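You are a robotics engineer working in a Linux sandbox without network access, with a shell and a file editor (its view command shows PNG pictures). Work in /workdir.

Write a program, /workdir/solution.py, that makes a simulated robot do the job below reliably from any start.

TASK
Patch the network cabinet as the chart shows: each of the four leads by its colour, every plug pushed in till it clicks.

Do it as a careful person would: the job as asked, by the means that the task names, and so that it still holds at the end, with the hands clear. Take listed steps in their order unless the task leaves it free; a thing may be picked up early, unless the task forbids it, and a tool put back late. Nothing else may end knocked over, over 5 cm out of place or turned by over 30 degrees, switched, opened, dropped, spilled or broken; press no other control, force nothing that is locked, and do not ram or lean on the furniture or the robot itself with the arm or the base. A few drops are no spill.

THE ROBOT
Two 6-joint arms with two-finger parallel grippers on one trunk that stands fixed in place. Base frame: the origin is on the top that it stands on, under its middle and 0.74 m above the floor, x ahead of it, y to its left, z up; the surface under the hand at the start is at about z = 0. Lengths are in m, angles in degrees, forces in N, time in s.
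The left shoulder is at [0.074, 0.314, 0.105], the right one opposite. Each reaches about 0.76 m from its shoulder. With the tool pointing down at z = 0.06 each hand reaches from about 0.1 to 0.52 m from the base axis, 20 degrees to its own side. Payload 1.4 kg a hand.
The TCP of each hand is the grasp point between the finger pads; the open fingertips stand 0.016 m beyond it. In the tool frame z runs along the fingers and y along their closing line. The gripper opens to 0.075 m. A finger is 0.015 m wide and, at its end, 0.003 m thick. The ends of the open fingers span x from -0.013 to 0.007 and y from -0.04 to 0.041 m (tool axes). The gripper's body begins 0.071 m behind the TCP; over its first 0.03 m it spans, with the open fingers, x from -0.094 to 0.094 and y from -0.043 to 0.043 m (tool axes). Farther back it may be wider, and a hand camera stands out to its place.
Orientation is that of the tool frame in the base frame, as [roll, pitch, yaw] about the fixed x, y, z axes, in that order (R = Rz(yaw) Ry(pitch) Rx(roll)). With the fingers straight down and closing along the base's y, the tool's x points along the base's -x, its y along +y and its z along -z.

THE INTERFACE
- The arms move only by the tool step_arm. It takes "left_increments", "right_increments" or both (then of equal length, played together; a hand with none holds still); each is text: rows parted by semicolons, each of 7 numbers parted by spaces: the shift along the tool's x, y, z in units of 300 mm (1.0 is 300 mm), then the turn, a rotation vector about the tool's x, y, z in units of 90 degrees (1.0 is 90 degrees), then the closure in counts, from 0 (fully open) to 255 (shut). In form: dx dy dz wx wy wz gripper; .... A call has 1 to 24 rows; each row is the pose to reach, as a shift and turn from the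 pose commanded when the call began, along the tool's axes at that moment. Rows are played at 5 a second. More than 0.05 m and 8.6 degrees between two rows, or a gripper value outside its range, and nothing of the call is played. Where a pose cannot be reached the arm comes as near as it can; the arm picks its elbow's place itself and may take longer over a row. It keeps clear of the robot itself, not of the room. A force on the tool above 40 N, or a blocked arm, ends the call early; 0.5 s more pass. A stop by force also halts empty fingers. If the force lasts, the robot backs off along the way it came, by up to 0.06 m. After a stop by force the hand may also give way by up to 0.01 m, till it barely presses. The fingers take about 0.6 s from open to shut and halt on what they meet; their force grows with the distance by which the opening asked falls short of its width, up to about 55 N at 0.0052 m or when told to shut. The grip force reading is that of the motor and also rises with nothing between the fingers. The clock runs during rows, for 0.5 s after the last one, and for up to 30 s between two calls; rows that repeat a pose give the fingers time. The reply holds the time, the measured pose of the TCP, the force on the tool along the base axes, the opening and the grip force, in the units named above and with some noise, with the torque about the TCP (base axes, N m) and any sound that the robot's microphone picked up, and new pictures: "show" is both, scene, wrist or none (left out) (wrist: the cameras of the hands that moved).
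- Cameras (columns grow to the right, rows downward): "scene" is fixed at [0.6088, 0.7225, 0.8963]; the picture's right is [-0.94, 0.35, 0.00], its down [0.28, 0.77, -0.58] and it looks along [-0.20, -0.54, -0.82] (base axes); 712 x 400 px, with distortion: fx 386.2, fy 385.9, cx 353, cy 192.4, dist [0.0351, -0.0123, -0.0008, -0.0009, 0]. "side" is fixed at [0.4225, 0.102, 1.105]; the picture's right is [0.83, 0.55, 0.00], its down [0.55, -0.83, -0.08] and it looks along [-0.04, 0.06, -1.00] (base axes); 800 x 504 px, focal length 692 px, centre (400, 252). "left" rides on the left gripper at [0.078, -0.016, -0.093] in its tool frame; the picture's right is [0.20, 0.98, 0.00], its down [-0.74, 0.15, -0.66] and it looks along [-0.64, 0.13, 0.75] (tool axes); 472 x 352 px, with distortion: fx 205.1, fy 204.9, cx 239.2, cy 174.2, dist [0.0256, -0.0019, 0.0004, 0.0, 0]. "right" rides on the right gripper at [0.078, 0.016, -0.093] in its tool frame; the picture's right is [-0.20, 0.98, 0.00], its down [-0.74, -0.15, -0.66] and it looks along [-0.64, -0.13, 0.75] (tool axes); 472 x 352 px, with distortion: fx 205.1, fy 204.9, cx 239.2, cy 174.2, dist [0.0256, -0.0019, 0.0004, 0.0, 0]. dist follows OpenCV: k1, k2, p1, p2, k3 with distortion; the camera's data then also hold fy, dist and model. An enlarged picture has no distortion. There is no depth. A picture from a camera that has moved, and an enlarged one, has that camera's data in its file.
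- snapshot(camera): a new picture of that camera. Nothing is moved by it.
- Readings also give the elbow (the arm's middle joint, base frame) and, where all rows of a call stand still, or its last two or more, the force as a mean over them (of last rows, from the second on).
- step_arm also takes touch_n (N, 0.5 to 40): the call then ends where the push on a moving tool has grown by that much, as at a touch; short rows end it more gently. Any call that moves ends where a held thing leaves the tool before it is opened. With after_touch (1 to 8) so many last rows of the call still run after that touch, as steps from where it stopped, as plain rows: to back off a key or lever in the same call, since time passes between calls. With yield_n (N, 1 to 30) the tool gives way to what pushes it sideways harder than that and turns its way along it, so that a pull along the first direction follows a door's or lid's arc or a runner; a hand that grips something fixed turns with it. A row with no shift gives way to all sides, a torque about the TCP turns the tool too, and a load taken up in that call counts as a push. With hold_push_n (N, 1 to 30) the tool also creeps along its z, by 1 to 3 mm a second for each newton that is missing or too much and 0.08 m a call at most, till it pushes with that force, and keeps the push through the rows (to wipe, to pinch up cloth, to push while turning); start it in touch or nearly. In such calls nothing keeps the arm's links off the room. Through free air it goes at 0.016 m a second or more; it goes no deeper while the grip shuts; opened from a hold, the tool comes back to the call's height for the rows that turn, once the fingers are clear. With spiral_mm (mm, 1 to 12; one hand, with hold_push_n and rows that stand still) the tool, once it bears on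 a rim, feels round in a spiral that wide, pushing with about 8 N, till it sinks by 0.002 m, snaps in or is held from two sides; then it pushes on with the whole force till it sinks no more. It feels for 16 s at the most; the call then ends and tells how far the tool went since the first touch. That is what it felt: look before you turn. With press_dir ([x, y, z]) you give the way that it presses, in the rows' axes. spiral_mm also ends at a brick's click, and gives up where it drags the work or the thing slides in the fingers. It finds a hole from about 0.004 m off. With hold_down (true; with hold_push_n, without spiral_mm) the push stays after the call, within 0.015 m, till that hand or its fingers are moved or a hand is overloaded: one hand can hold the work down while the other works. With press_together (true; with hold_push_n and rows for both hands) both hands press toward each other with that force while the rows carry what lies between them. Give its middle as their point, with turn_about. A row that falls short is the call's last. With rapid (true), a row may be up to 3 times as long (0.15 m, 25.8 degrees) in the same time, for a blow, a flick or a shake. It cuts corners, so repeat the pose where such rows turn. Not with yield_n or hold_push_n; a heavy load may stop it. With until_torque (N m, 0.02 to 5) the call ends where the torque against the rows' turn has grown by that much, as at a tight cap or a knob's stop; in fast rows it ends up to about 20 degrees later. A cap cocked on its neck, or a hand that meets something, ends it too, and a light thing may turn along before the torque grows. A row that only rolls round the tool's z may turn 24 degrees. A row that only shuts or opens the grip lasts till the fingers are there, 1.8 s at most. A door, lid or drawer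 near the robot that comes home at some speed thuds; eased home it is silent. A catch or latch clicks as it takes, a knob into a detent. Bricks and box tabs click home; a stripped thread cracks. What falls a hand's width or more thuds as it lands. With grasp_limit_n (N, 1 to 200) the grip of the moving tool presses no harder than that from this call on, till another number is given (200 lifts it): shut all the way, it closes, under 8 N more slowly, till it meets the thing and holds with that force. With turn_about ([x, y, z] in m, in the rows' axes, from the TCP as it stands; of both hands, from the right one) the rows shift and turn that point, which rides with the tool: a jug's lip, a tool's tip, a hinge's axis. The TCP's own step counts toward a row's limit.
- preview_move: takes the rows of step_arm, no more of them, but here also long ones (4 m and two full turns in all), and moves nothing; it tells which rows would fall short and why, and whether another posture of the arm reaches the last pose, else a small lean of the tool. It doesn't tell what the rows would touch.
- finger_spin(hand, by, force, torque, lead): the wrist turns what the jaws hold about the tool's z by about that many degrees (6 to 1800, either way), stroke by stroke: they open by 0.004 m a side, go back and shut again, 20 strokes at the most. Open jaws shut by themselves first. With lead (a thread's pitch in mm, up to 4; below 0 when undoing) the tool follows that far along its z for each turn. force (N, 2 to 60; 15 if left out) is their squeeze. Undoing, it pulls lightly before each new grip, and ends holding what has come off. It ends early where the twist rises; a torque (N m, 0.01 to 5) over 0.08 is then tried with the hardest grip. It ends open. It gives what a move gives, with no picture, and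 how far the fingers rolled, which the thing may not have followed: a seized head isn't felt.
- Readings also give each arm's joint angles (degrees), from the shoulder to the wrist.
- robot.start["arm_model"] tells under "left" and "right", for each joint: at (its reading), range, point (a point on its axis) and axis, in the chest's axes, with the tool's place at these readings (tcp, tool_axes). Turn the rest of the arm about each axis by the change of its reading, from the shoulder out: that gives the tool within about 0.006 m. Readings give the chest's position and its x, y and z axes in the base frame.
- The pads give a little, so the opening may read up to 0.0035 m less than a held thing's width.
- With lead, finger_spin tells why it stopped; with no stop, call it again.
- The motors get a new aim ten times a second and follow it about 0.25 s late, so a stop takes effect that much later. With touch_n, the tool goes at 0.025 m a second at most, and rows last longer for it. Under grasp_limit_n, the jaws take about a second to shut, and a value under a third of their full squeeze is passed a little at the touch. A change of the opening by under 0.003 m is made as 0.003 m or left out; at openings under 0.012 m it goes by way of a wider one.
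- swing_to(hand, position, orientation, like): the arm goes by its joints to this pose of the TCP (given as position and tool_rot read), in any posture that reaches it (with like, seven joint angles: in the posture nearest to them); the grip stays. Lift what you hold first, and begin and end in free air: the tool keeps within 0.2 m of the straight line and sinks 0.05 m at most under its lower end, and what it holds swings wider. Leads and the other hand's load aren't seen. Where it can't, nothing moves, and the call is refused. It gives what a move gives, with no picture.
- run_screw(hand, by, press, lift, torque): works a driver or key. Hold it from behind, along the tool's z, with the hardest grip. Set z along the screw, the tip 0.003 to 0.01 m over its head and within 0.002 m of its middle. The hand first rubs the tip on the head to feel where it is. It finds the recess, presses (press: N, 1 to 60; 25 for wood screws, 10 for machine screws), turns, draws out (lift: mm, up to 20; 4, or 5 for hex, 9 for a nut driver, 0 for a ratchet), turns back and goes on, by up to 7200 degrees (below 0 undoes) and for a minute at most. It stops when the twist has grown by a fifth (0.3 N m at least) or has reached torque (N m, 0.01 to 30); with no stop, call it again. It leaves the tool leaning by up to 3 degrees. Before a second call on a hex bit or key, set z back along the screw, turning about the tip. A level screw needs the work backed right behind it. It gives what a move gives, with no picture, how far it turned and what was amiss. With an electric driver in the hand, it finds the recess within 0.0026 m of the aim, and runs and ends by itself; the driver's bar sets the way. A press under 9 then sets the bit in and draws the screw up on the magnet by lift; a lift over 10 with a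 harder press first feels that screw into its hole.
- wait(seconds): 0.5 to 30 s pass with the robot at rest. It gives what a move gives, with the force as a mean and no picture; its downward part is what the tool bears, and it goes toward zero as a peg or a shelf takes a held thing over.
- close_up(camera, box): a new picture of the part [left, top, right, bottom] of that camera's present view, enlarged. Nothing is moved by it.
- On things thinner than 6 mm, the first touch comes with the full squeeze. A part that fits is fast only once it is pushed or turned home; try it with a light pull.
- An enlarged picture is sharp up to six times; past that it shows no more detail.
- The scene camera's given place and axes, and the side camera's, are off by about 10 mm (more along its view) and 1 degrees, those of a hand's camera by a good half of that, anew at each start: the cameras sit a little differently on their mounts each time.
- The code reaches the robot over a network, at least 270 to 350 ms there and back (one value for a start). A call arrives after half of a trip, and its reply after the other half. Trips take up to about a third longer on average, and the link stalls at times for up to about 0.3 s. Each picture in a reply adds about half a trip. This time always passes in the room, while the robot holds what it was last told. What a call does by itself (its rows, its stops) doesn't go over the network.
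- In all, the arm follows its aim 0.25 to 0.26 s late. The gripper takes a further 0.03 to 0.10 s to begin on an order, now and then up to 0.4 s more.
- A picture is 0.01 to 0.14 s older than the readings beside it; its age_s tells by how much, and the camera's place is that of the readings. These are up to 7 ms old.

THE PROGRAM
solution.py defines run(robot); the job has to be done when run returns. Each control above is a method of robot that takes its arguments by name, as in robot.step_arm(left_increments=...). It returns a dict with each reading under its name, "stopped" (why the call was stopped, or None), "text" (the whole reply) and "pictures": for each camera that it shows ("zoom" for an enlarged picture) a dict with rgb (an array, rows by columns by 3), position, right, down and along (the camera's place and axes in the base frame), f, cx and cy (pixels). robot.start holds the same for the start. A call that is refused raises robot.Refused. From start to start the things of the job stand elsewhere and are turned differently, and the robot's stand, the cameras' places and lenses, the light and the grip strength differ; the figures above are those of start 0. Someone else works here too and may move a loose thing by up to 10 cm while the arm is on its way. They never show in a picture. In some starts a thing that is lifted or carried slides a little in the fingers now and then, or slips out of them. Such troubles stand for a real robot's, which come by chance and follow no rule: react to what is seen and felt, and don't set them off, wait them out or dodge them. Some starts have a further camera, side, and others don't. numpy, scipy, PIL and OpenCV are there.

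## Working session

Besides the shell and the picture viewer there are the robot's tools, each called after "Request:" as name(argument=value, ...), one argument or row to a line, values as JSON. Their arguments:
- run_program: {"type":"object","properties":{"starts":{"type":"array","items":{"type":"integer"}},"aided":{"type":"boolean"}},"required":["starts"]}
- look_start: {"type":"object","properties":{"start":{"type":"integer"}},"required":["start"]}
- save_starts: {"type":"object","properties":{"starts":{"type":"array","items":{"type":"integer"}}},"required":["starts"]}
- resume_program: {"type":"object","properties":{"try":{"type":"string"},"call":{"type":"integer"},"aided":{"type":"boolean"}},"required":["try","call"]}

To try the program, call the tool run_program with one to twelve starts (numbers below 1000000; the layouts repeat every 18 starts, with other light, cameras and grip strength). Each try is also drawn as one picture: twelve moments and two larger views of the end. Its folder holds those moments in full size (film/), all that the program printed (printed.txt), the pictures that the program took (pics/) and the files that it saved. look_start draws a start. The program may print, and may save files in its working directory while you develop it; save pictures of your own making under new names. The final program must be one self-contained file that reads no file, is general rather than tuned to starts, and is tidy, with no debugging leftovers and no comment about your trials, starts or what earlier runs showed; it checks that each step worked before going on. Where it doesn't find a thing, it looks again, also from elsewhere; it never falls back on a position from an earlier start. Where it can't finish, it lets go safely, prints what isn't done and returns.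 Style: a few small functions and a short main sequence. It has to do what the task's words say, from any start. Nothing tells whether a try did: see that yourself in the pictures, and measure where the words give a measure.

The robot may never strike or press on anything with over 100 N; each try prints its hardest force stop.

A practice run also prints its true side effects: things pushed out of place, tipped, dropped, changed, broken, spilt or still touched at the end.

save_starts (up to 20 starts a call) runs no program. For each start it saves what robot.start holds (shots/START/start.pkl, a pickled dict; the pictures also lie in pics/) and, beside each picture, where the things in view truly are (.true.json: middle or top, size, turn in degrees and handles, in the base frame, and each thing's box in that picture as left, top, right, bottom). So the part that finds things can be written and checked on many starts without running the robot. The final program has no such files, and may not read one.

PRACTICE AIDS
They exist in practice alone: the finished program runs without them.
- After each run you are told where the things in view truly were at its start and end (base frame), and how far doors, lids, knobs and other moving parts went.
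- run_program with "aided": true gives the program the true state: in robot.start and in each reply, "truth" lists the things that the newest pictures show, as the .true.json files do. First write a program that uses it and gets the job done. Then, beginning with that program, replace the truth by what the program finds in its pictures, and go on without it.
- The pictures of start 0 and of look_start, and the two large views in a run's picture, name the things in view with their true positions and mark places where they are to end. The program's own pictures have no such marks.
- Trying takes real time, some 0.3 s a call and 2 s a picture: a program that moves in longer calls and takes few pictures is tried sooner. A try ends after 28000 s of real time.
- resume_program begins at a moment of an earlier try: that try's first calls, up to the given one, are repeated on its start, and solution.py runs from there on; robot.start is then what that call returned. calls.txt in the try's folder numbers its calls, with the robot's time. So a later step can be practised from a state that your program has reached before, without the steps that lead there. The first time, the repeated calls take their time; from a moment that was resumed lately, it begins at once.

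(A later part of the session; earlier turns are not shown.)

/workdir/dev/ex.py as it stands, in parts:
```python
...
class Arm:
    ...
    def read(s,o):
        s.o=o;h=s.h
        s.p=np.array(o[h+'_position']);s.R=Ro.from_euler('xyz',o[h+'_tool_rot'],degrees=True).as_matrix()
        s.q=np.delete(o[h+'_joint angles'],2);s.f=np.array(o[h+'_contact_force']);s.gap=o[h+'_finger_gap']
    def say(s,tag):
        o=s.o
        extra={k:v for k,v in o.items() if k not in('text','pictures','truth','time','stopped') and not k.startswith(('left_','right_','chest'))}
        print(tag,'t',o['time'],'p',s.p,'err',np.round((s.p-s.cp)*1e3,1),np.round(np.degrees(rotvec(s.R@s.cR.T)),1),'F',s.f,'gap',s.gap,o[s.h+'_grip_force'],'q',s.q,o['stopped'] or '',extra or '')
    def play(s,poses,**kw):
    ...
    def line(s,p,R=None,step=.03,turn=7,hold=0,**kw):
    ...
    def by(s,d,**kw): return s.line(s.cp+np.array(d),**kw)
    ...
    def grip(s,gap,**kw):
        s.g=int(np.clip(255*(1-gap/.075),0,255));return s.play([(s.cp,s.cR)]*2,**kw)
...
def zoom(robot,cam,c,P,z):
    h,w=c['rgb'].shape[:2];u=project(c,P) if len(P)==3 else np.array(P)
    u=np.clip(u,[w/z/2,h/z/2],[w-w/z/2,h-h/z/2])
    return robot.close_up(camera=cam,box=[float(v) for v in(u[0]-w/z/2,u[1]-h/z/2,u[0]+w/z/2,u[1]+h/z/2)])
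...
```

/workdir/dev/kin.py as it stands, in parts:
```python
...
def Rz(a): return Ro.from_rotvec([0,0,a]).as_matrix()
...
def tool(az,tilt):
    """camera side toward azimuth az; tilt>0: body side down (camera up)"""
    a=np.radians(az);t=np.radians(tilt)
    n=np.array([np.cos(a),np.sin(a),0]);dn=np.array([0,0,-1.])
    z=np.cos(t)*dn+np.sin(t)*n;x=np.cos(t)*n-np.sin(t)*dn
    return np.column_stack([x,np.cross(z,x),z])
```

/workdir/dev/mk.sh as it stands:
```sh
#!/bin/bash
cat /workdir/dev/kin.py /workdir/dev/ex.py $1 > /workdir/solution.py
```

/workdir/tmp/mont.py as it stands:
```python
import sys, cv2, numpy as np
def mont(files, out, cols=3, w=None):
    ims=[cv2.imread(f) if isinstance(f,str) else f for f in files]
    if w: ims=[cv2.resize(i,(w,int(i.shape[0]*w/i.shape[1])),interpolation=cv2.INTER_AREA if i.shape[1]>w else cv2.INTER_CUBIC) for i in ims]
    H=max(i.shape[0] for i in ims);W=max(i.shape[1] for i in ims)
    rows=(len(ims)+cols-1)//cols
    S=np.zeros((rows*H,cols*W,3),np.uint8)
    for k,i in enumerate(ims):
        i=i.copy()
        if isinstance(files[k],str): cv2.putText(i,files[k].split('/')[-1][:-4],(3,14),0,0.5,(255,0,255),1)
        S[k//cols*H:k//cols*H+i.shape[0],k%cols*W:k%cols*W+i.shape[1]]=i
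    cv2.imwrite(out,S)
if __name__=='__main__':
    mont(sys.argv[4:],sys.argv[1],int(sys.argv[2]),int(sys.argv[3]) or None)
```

View /workdir/tmp/m.png

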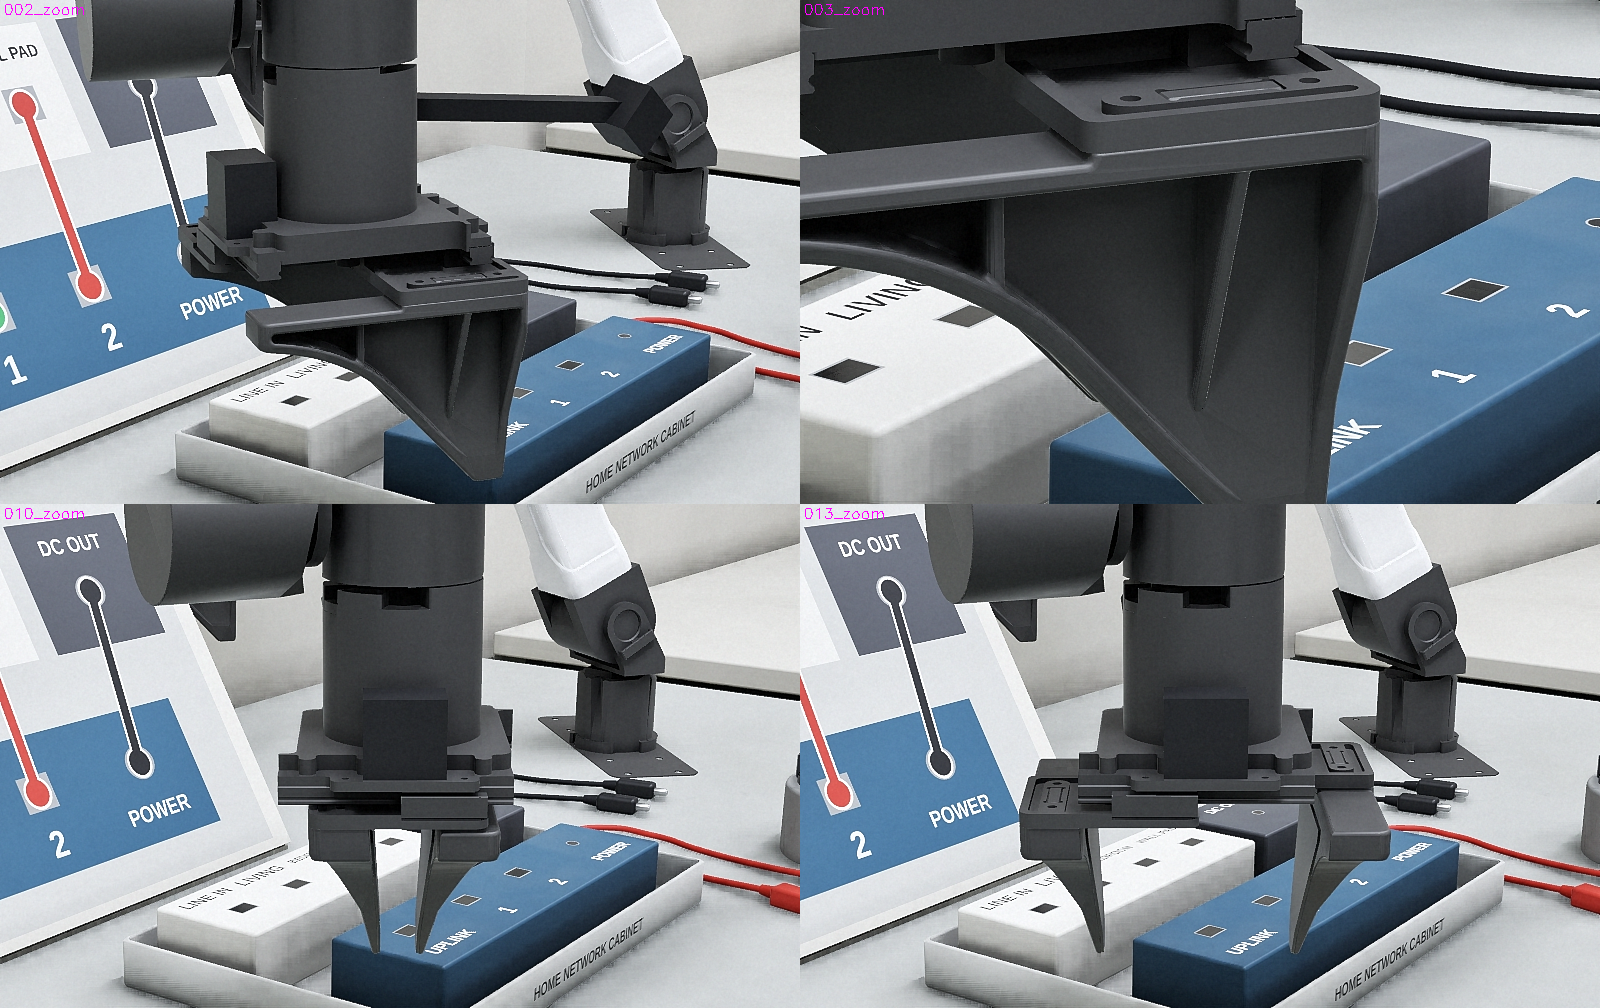

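View /workdir/tmp/m2.png

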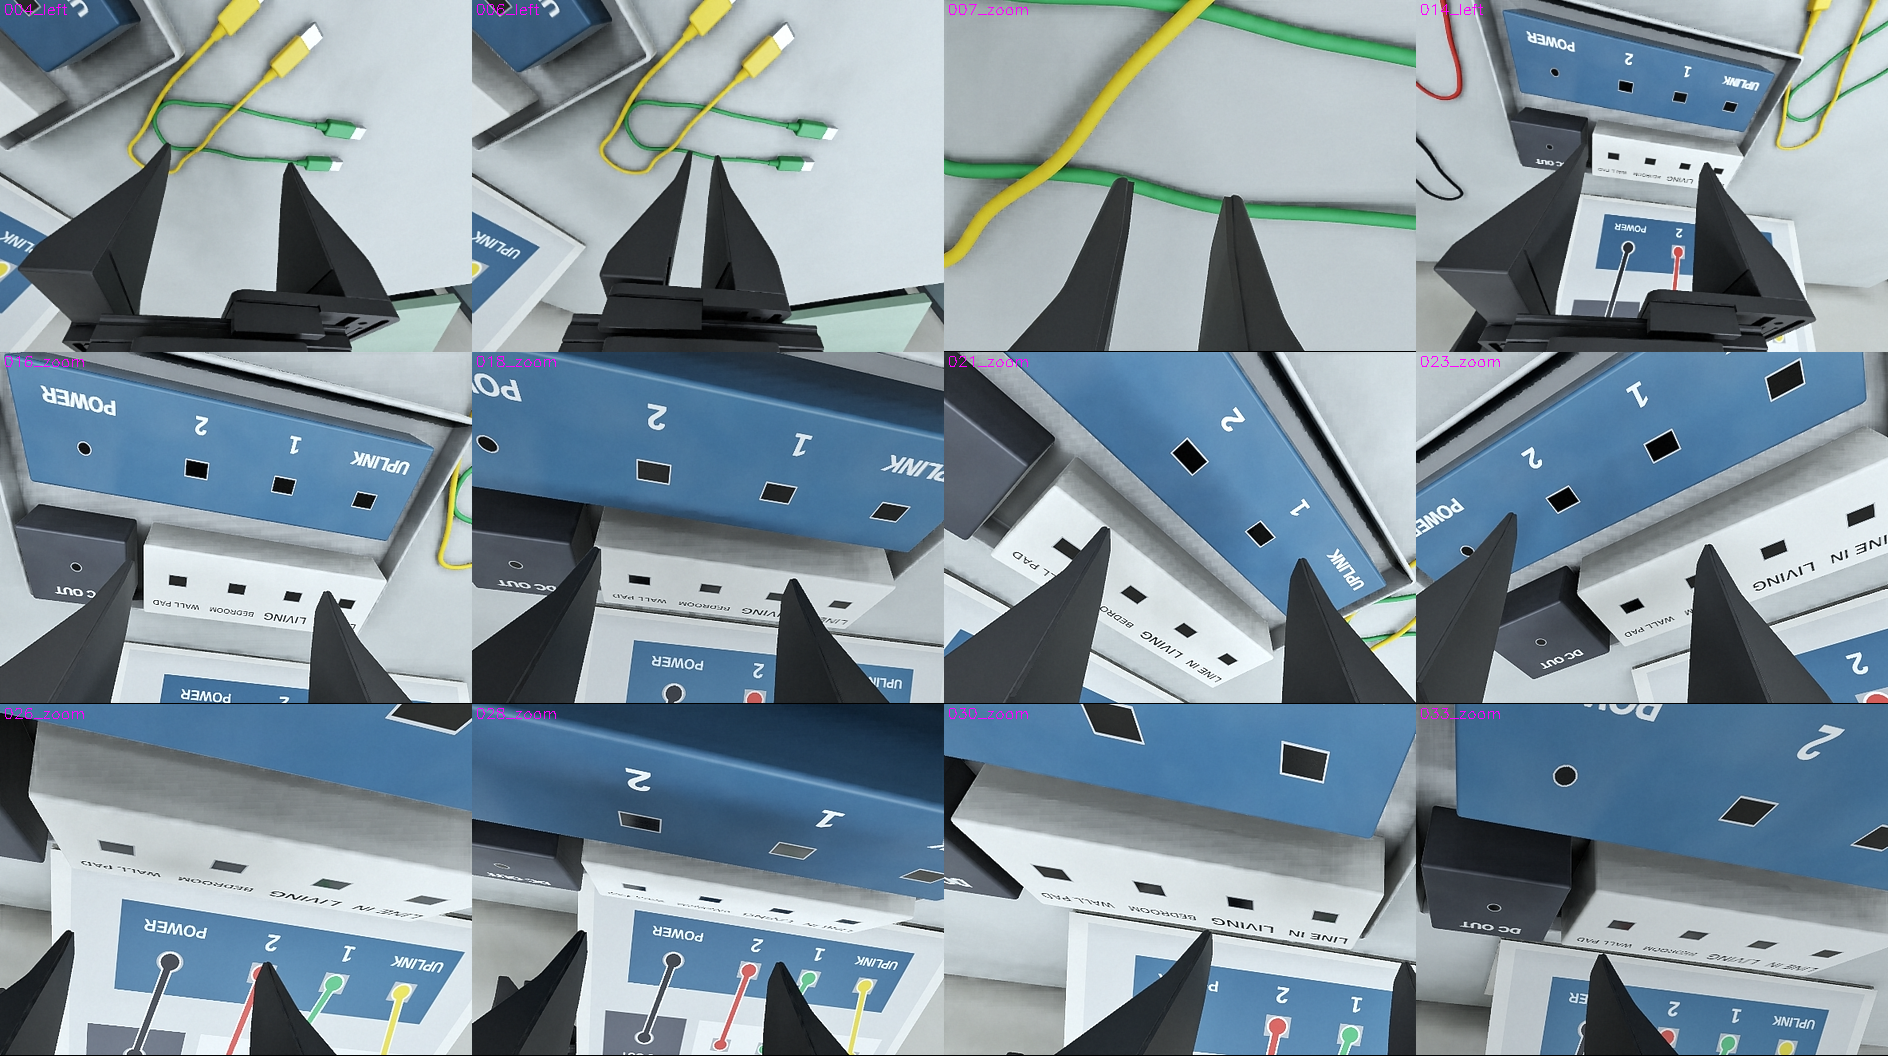

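```bash
cd /workdir; cat > dev/vis0.py <<'E'
import json, cv2, numpy as np
def load(path):
    c=json.load(open(path.replace('.png','')+'.json'))
    for k in('position','right','down','along','dist'):
        if k in c: c[k]=np.array(c[k],float)
    c['rgb']=cv2.imread(path.replace('.png','')+'.png')[:,:,::-1].copy()
    return c
def proj(c,P):
    d=np.asarray(P,float)-c['position'];z=d@c['along']
    x,y=d@c['right']/z,d@c['down']/z
    if 'dist' in c:
        k1,k2,p1,p2,k3=c['dist'];r=x*x+y*y;g=1+r*(k1+r*(k2+r*k3))
        x,y=x*g+2*p1*x*y+p2*(r+2*x*x),y*g+p1*(r+2*y*y)+2*p2*x*y
    return np.stack([c['cx']+c['f']*x,c['cy']+c.get('fy',c['f'])*y],-1)
def rect(c,o,u,v,U,V,res):
    a=np.arange(U[0],U[1],res)+res/2;b=np.arange(V[1],V[0],-res)-res/2
    P=np.array(o)+a[None,:,None]*u+b[:,None,None]*v
    m=proj(c,P).astype(np.float32)-.5
    return cv2.remap(c['rgb'],m[...,0],m[...,1],cv2.INTER_CUBIC)
E
cat > tmp/r1.py <<'E'
import sys;sys.path.insert(0,'dev')
from kin import *;from vis0 import *
c=load('runs/002_start0/pics/004_zoom');R=Rz(np.radians(-139))
im=rect(c,[.381,.13,.042],R[:,0],R[:,1],(-.2,.2),(-.125,.125),.00025)
cv2.imwrite('tmp/m.png',im[:,:,::-1])
g=cv2.cvtColor(im,cv2.COLOR_RGB2GRAY)
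n,l,st,ce=cv2.connectedComponentsWithStats((g<60).astype(np.uint8))
for s,k in zip(st,ce):
    if 300<s[4]<3000: print(s[2:4]/4,(k[0]+.5)/4-200,125-(k[1]+.5)/4)
E
python3 tmp/r1.py
```

```text
[13.  9.] -118.25853073886069 54.243584320360966
[13.25  9.  ] -71.8493121841662 53.66753228523301
[13.    9.25] -25.47867564534232 53.11784511784512
[13.25  9.  ] 20.877810567734684 52.55333052276559
[6.25 6.25] 95.38141025641028 51.64903846153847
[ 1.5  27.75] 135.91317365269464 -28.53143712574851
[13.  9.] -97.07925776754891 -31.705120828538554
[13.    8.75] -41.63179190751444 -32.35924855491331
[13.  9.] 13.746817129629619 -32.99652777777777
[6.25 6.  ] 79.23134743875278 -33.76753897550111
```

View /workdir/tmp/m.png

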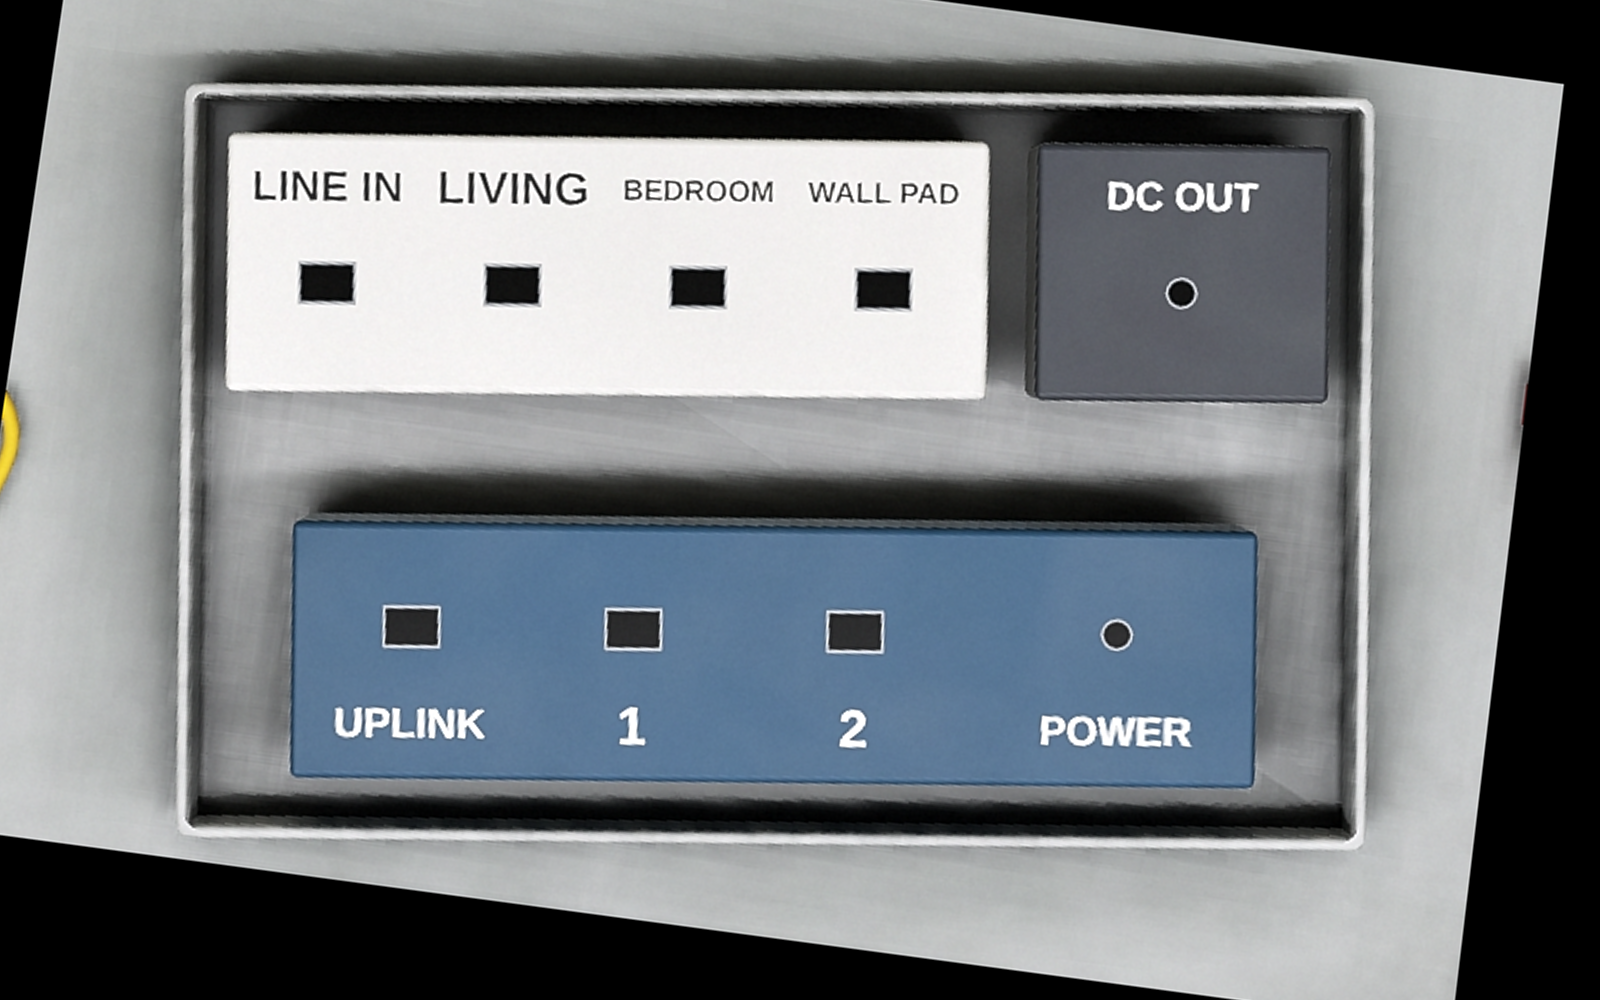

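```bash
cd /workdir; cat > tmp/pnp.py <<'E'
import sys;sys.path.insert(0,'dev')
from kin import *;from vis0 import *
from scipy.optimize import least_squares
import glob
np.set_printoptions(suppress=True,precision=2,linewidth=200)
S=np.array([[-90,-40],[-35,-40],[20,-40],[85,-40],[-111,45.5],[-65,45.5],[-19,45.5],[27,45.5],[101,45.5]])*1e-3
R=Rz(np.radians(-135));o=np.array([.308,.108,.042])
W=o+S@R[:,:2].T
for f in ['014_left','016_zoom','017_left','019_left','022_left','024_left','027_left','029_left','032_left']:
    c=load('runs/003_start13/pics/'+f)
    im=rect(c,o,R[:,0],R[:,1],(-.2,.2),(-.125,.125),.0005)
    for s in S: cv2.drawMarker(im,(int((s[0]+.2)*2000),int((.125-s[1])*2000)),(255,0,0),0,10)
    cv2.imwrite(f'tmp/r_{f}.png',im[:,:,::-1])
E
python3 tmp/pnp.py; python3 tmp/mont.py tmp/m.png 3 600 tmp/r_0*.png
```

```text
(no output)
```

View /workdir/tmp/m.png

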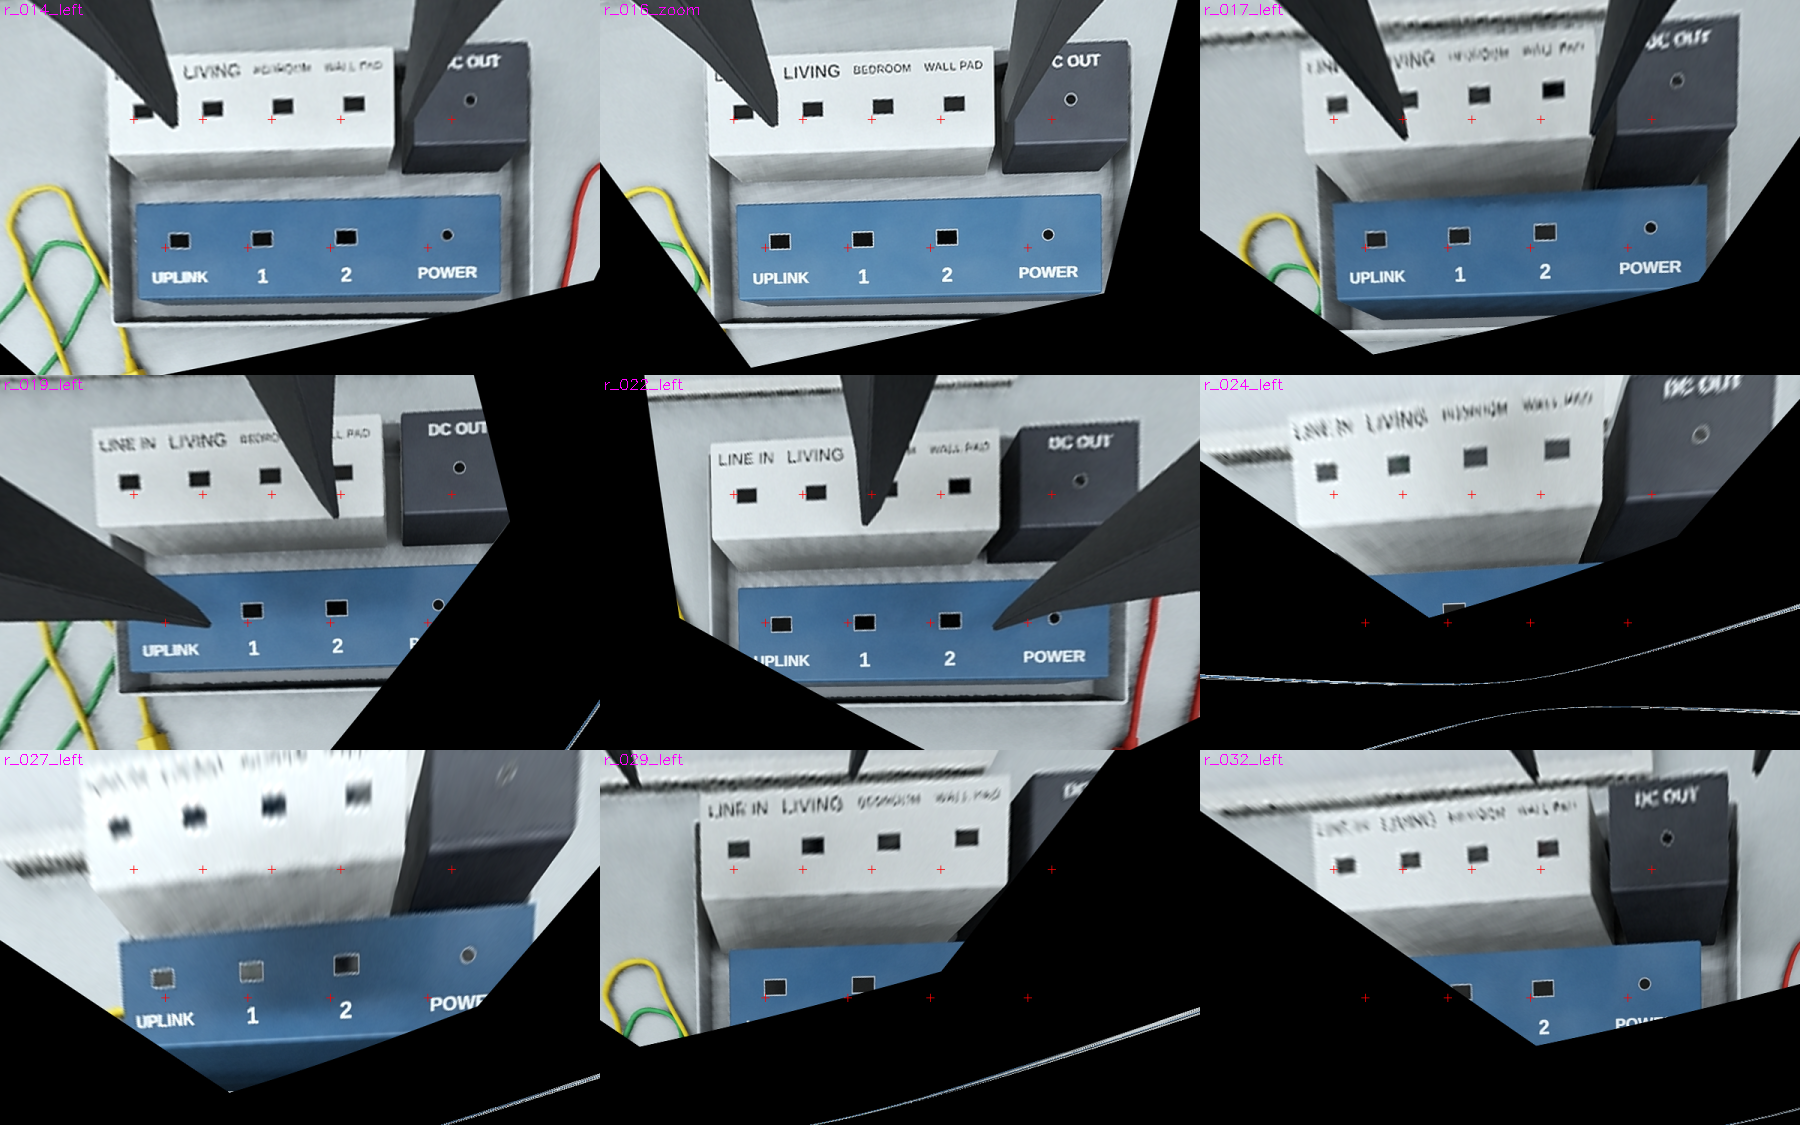

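```bash
cd /workdir; python3 - <<'E'
import re
s=open('dev/ex.py').read()
s=s.replace("not k.startswith(('left_','right_','chest'))","not k.startswith(('left','right','chest','arm_'))")
s=s.replace("'q',s.q,","")
open('dev/ex.py','w').write(s)
E
cat > dev/e2.py <<'E'
def run(robot):
    side=robot.start['pictures']['side']
    A=Arm(robot,'left')
    P=np.array([.307,.312,.006]);az=-121-90
    A.g=130
    o=A.line(P+[0,0,.035],tool(az,25),show='wrist')
    zoom(robot,'left',o['pictures']['left'],P,3)
    o=A.line(P+[0,0,.035],tool(az,-30),show='wrist')
    zoom(robot,'left',o['pictures']['left'],P,3)
    o=A.line(P+[0,0,.035],tool(az+70,-30),show='wrist')
    zoom(robot,'left',o['pictures']['left'],P,3)
    o=A.line(P+[0,0,.03],tool(az,0),show='wrist')
    zoom(robot,'left',o['pictures']['left'],P,3)
    zoom(robot,'side',side,P,5)
    o=A.line(P+[0,0,-.01],touch_n=5,show='wrist')
    print(o['text'])
    zoom(robot,'left',o['pictures']['left'],P,3)
    zoom(robot,'side',side,P,5)
    A.by([0,0,.001])
    o=A.grip(0,grasp_limit_n=10,show='wrist')
    zoom(robot,'left',o['pictures']['left'],P,3)
    zoom(robot,'side',side,P,5)
    for k in range(4):
        o=A.by([0,0,.05],step=.01)
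        zoom(robot,'side',side,[.35,.33,.1],1.6)
        print([(t['centre'],t['yaw'],t['tilt']) for t in o['truth'] if t['name']=='yellow plug'])
    A.line(A.cp,tool(az,-50))
    zoom(robot,'side',side,[.35,.33,.1],1.6)
    A.by([0,0,.12],step=.01)
    robot.snapshot(camera='side')
    A.by([0,0,-.12],step=.01)
    zoom(robot,'side',side,[.35,.33,.1],1.6)
    o=A.by([0,0,-.12],step=.01)
    zoom(robot,'side',side,[.35,.33,.1],1.6)
E
dev/mk.sh dev/e2.py
```

```text
(no output)
```

Request:
run_program(
  starts=[13],
  aided=true,
)

```text
start 13: the program ran to its end; ended at 49 s after 32 calls; force stops 0; side effects: net yellow lead b is still touched; picture: runs/004_start13/film.png
truly, at the start (base frame, m): yellow lead middle [0.411, 0.289, 0.005]; yellow plug middle [0.32, 0.359, 0.006], turned -116.0 degrees; yellow plug middle [0.307, 0.312, 0.006], turned -121.0 degrees; green lead middle [0.404, 0.336, 0.003]; green plug middle [0.403, 0.444, 0.006], turned -164.0 degrees; green plug middle [0.36, 0.438, 0.006], turned -170.0 degrees; red lead middle [0.123, -0.012, 0.003]; red plug middle [0.085, 0.091, 0.006], turned -148.0 degrees; red plug middle [0.048, 0.068, 0.006], turned -148.0 degrees; black lead middle [0.194, -0.198, 0.003]; black plug middle [0.122, -0.117, 0.006], turned -127.0 degrees; black plug middle [0.096, -0.152, 0.006], turned -127.0 degrees; network cabinet middle [0.308, 0.108, 0.021], turned -135.0 degrees; patch chart middle [0.577, 0.011, 0.133], turned -136.0 degrees
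truly, at the end (base frame, m): yellow lead middle [0.402, 0.264, 0.034]; yellow plug middle [0.337, 0.347, 0.008], turned -127.0 degrees; yellow plug middle [0.314, 0.306, 0.05], turned -121.0 degrees; green lead middle [0.404, 0.336, 0.003]; green plug middle [0.403, 0.444, 0.006], turned -164.0 degrees; green plug middle [0.36, 0.438, 0.006], turned -170.0 degrees; red lead middle [0.123, -0.012, 0.003]; red plug middle [0.085, 0.091, 0.006], turned -148.0 degrees; red plug middle [0.048, 0.068, 0.006], turned -148.0 degrees; black lead middle [0.194, -0.198, 0.003]; black plug middle [0.122, -0.117, 0.006], turned -127.0 degrees; black plug middle [0.096, -0.152, 0.006], turned -127.0 degrees; network cabinet middle [0.308, 0.108, 0.021], turned -135.0 degrees; patch chart middle [0.577, 0.011, 0.133], turned -136.0 degrees
in row 2 (left hand)': "the force on the tool changed by as much as was asked; the commanded pose now lies on the row's line, as far along as the tool got"}
time: 16.8
left_position: [0.3058, 0.3136, 0.0157]
left_tool_rot: [179.8, -0.1, 149.3]
left_contact_force: [1.4, -0.3, 2.3]
left_ft_torque: [-0.09, 0.04, 0.03]
left_finger_gap: 0.037
left_grip_force: 0.1
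left_joint angles: [1.9, 8.1, 0.0, 121.7, 50.2, 90.2, -28.7]
left_elbow: [0.117, 0.2981, 0.3658]
right_position: [0.3885, -0.2194, 0.1311]
right_tool_rot: [179.8, 0.2, -179.8]
right_contact_force: [-0.2, 1.0, -0.2]
right_ft_torque: [-0.02, 0.02, 0.0]
right_finger_gap: 0.075
right_grip_force: 0.0
right_joint angles: [12.1, 24.5, 0.0, 73.3, 82.0, 89.8, 11.9]
right_elbow: [0.1869, -0.2728, 0.345]
left joints allow a turn about the tool's z of: [90.0, -160.0]
chest position: [0.0001, -0.0001, 0.105]
chest axes: [[1.0, 0.0, 0.0], [0.0, 1.0, 0.0], [0.0, 0.0, 1.0]]
stopped in row 2 (left hand): the force on the tool changed by as much as was asked; the commanded pose now lies on the row's line, as far along as the tool got
play t 19.2 p [0.3071 0.3131 0.0166] err [ 1.3 -0.5 -0.1] [ 0.  -0.1 -0.1] F [-1.   0.2 -2.4] gap 0.037 0.1  
play t 21.9 p [0.3072 0.3129 0.0166] err [ 1.4 -0.7 -0.1] [-0.2 -0.1 -0.2] F [-0.7  0.3  0.3] gap 0.0143 6.5  
play t 25.3 p [0.3069 0.3121 0.0666] err [ 1.1 -1.5 -0.1] [-0.2 -0.1 -0.4] F [-0.3  0.6 -1.1] gap 0.0143 6.6  
[([0.32, 0.359, 0.006], -116.0, 88), ([0.308, 0.313, 0.056], -122.0, 90)]
play t 28.1 p [0.3072 0.3119 0.116 ] err [ 1.4 -1.7 -0.7] [-0.2 -0.1 -0.4] F [ 0.3  1.1 -1. ] gap 0.0143 6.6  
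[([0.32, 0.36, 0.007], -119.0, 90), ([0.308, 0.313, 0.105], -122.0, 90)]
play t 30.6 p [0.3083 0.3127 0.1681] err [ 2.5 -0.9  1.4] [-0.2 -0.3 -0.3] F [-1.2  0.3 -2.6] gap 0.0143 6.3  
[([0.325, 0.367, 0.008], 138.0, 89), ([0.309, 0.313, 0.158], -122.0, 90)]
play t 32.6 p [0.308  0.3122 0.1785] err [  2.2  -1.4 -38.2] [-0.2 -0.3 -0.4] F [-2.5  1.  -2.4] gap 0.0143 6.7  
[([0.325, 0.367, 0.008], 138.0, 84), ([0.308, 0.313, 0.168], -122.0, 90)]
play t 35.6 p [0.3068 0.3125 0.1773] err [  1.   -1.1 -39.4] [-0.   0.7 -0.2] F [1.4 0.  1.4] gap 0.0143 6.8  
play t 39.7 p [0.307  0.3141 0.2974] err [  1.2   0.5 -39.3] [0.2 0.1 0.2] F [ 0.5 -1.7 -2.2] gap 0.0143 7.1  
play t 43.8 p [0.3067 0.3123 0.1763] err [  0.9  -1.3 -40.4] [-0.2  0.4 -0.2] F [ 1.5 -0.4  1.4] gap 0.0143 6.7  
play t 48.0 p [0.307  0.311  0.0594] err [  1.2  -2.6 -37.3] [-0.3  0.  -0.4] F [-0.3 -0.6  1.4] gap 0.0143 6.5
```

```bash
cd /workdir; R=$(ls -d runs/* | tail -1); cut -c1-150 $R/printed.txt | grep -v "^left\|^right\|^chest"; Z=($(ls $R/pics/*zoom.png)); python3 tmp/mont.py tmp/m.png 3 600 ${Z[@]:0:9};  python3 tmp/mont.py tmp/m2.png 3 600 ${Z[@]:9:9} $(ls $R/pics/*side.png | tail -1)
```

```text
play t 1.9 p [0.3062 0.3113 0.0422] err [-0.8 -0.7  1.2] [-0.3 -0.1  0.6] F [-1.9  0.4  1. ] gap 0.037 0.0  
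play t 5.1 p [0.3066 0.313  0.0406] err [-0.4  1.  -0.4] [0.4 0.3 0.2] F [ 2.6 -0.2  0.4] gap 0.037 0.1  
play t 9.2 p [0.3076 0.312  0.0405] err [ 0.6  0.  -0.5] [-0.  -0.3 -0.4] F [-2.   1.4  0. ] gap 0.037 0.0  
play t 13.2 p [0.3072 0.3122 0.035 ] err [ 0.2  0.2 -1. ] [ 0.2 -0.2  0.4] F [-0.5 -0.3 -1.1] gap 0.037 0.1  
play t 16.8 p [0.3058 0.3136 0.0157] err [-1.2  1.6 19.7] [ 0.2 -0.   0.3] F [ 1.4 -0.3  2.3] gap 0.037 0.1 stopped in row 2 (left hand): the force on
time: 16.8
stopped in row 2 (left hand): the force on the tool changed by as much as was asked; the commanded pose now lies on the row's line, as far along as th
play t 19.2 p [0.3071 0.3131 0.0166] err [ 1.3 -0.5 -0.1] [ 0.  -0.1 -0.1] F [-1.   0.2 -2.4] gap 0.037 0.1  
play t 21.9 p [0.3072 0.3129 0.0166] err [ 1.4 -0.7 -0.1] [-0.2 -0.1 -0.2] F [-0.7  0.3  0.3] gap 0.0143 6.5  
play t 25.3 p [0.3069 0.3121 0.0666] err [ 1.1 -1.5 -0.1] [-0.2 -0.1 -0.4] F [-0.3  0.6 -1.1] gap 0.0143 6.6  
[([0.32, 0.359, 0.006], -116.0, 88), ([0.308, 0.313, 0.056], -122.0, 90)]
play t 28.1 p [0.3072 0.3119 0.116 ] err [ 1.4 -1.7 -0.7] [-0.2 -0.1 -0.4] F [ 0.3  1.1 -1. ] gap 0.0143 6.6  
[([0.32, 0.36, 0.007], -119.0, 90), ([0.308, 0.313, 0.105], -122.0, 90)]
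play t 30.6 p [0.3083 0.3127 0.1681] err [ 2.5 -0.9  1.4] [-0.2 -0.3 -0.3] F [-1.2  0.3 -2.6] gap 0.0143 6.3  
[([0.325, 0.367, 0.008], 138.0, 89), ([0.309, 0.313, 0.158], -122.0, 90)]
play t 32.6 p [0.308  0.3122 0.1785] err [  2.2  -1.4 -38.2] [-0.2 -0.3 -0.4] F [-2.5  1.  -2.4] gap 0.0143 6.7  
[([0.325, 0.367, 0.008], 138.0, 84), ([0.308, 0.313, 0.168], -122.0, 90)]
play t 35.6 p [0.3068 0.3125 0.1773] err [  1.   -1.1 -39.4] [-0.   0.7 -0.2] F [1.4 0.  1.4] gap 0.0143 6.8  
play t 39.7 p [0.307  0.3141 0.2974] err [  1.2   0.5 -39.3] [0.2 0.1 0.2] F [ 0.5 -1.7 -2.2] gap 0.0143 7.1  
play t 43.8 p [0.3067 0.3123 0.1763] err [  0.9  -1.3 -40.4] [-0.2  0.4 -0.2] F [ 1.5 -0.4  1.4] gap 0.0143 6.7  
play t 48.0 p [0.307  0.311  0.0594] err [  1.2  -2.6 -37.3] [-0.3  0.  -0.4] F [-0.3 -0.6  1.4] gap 0.0143 6.5  
```

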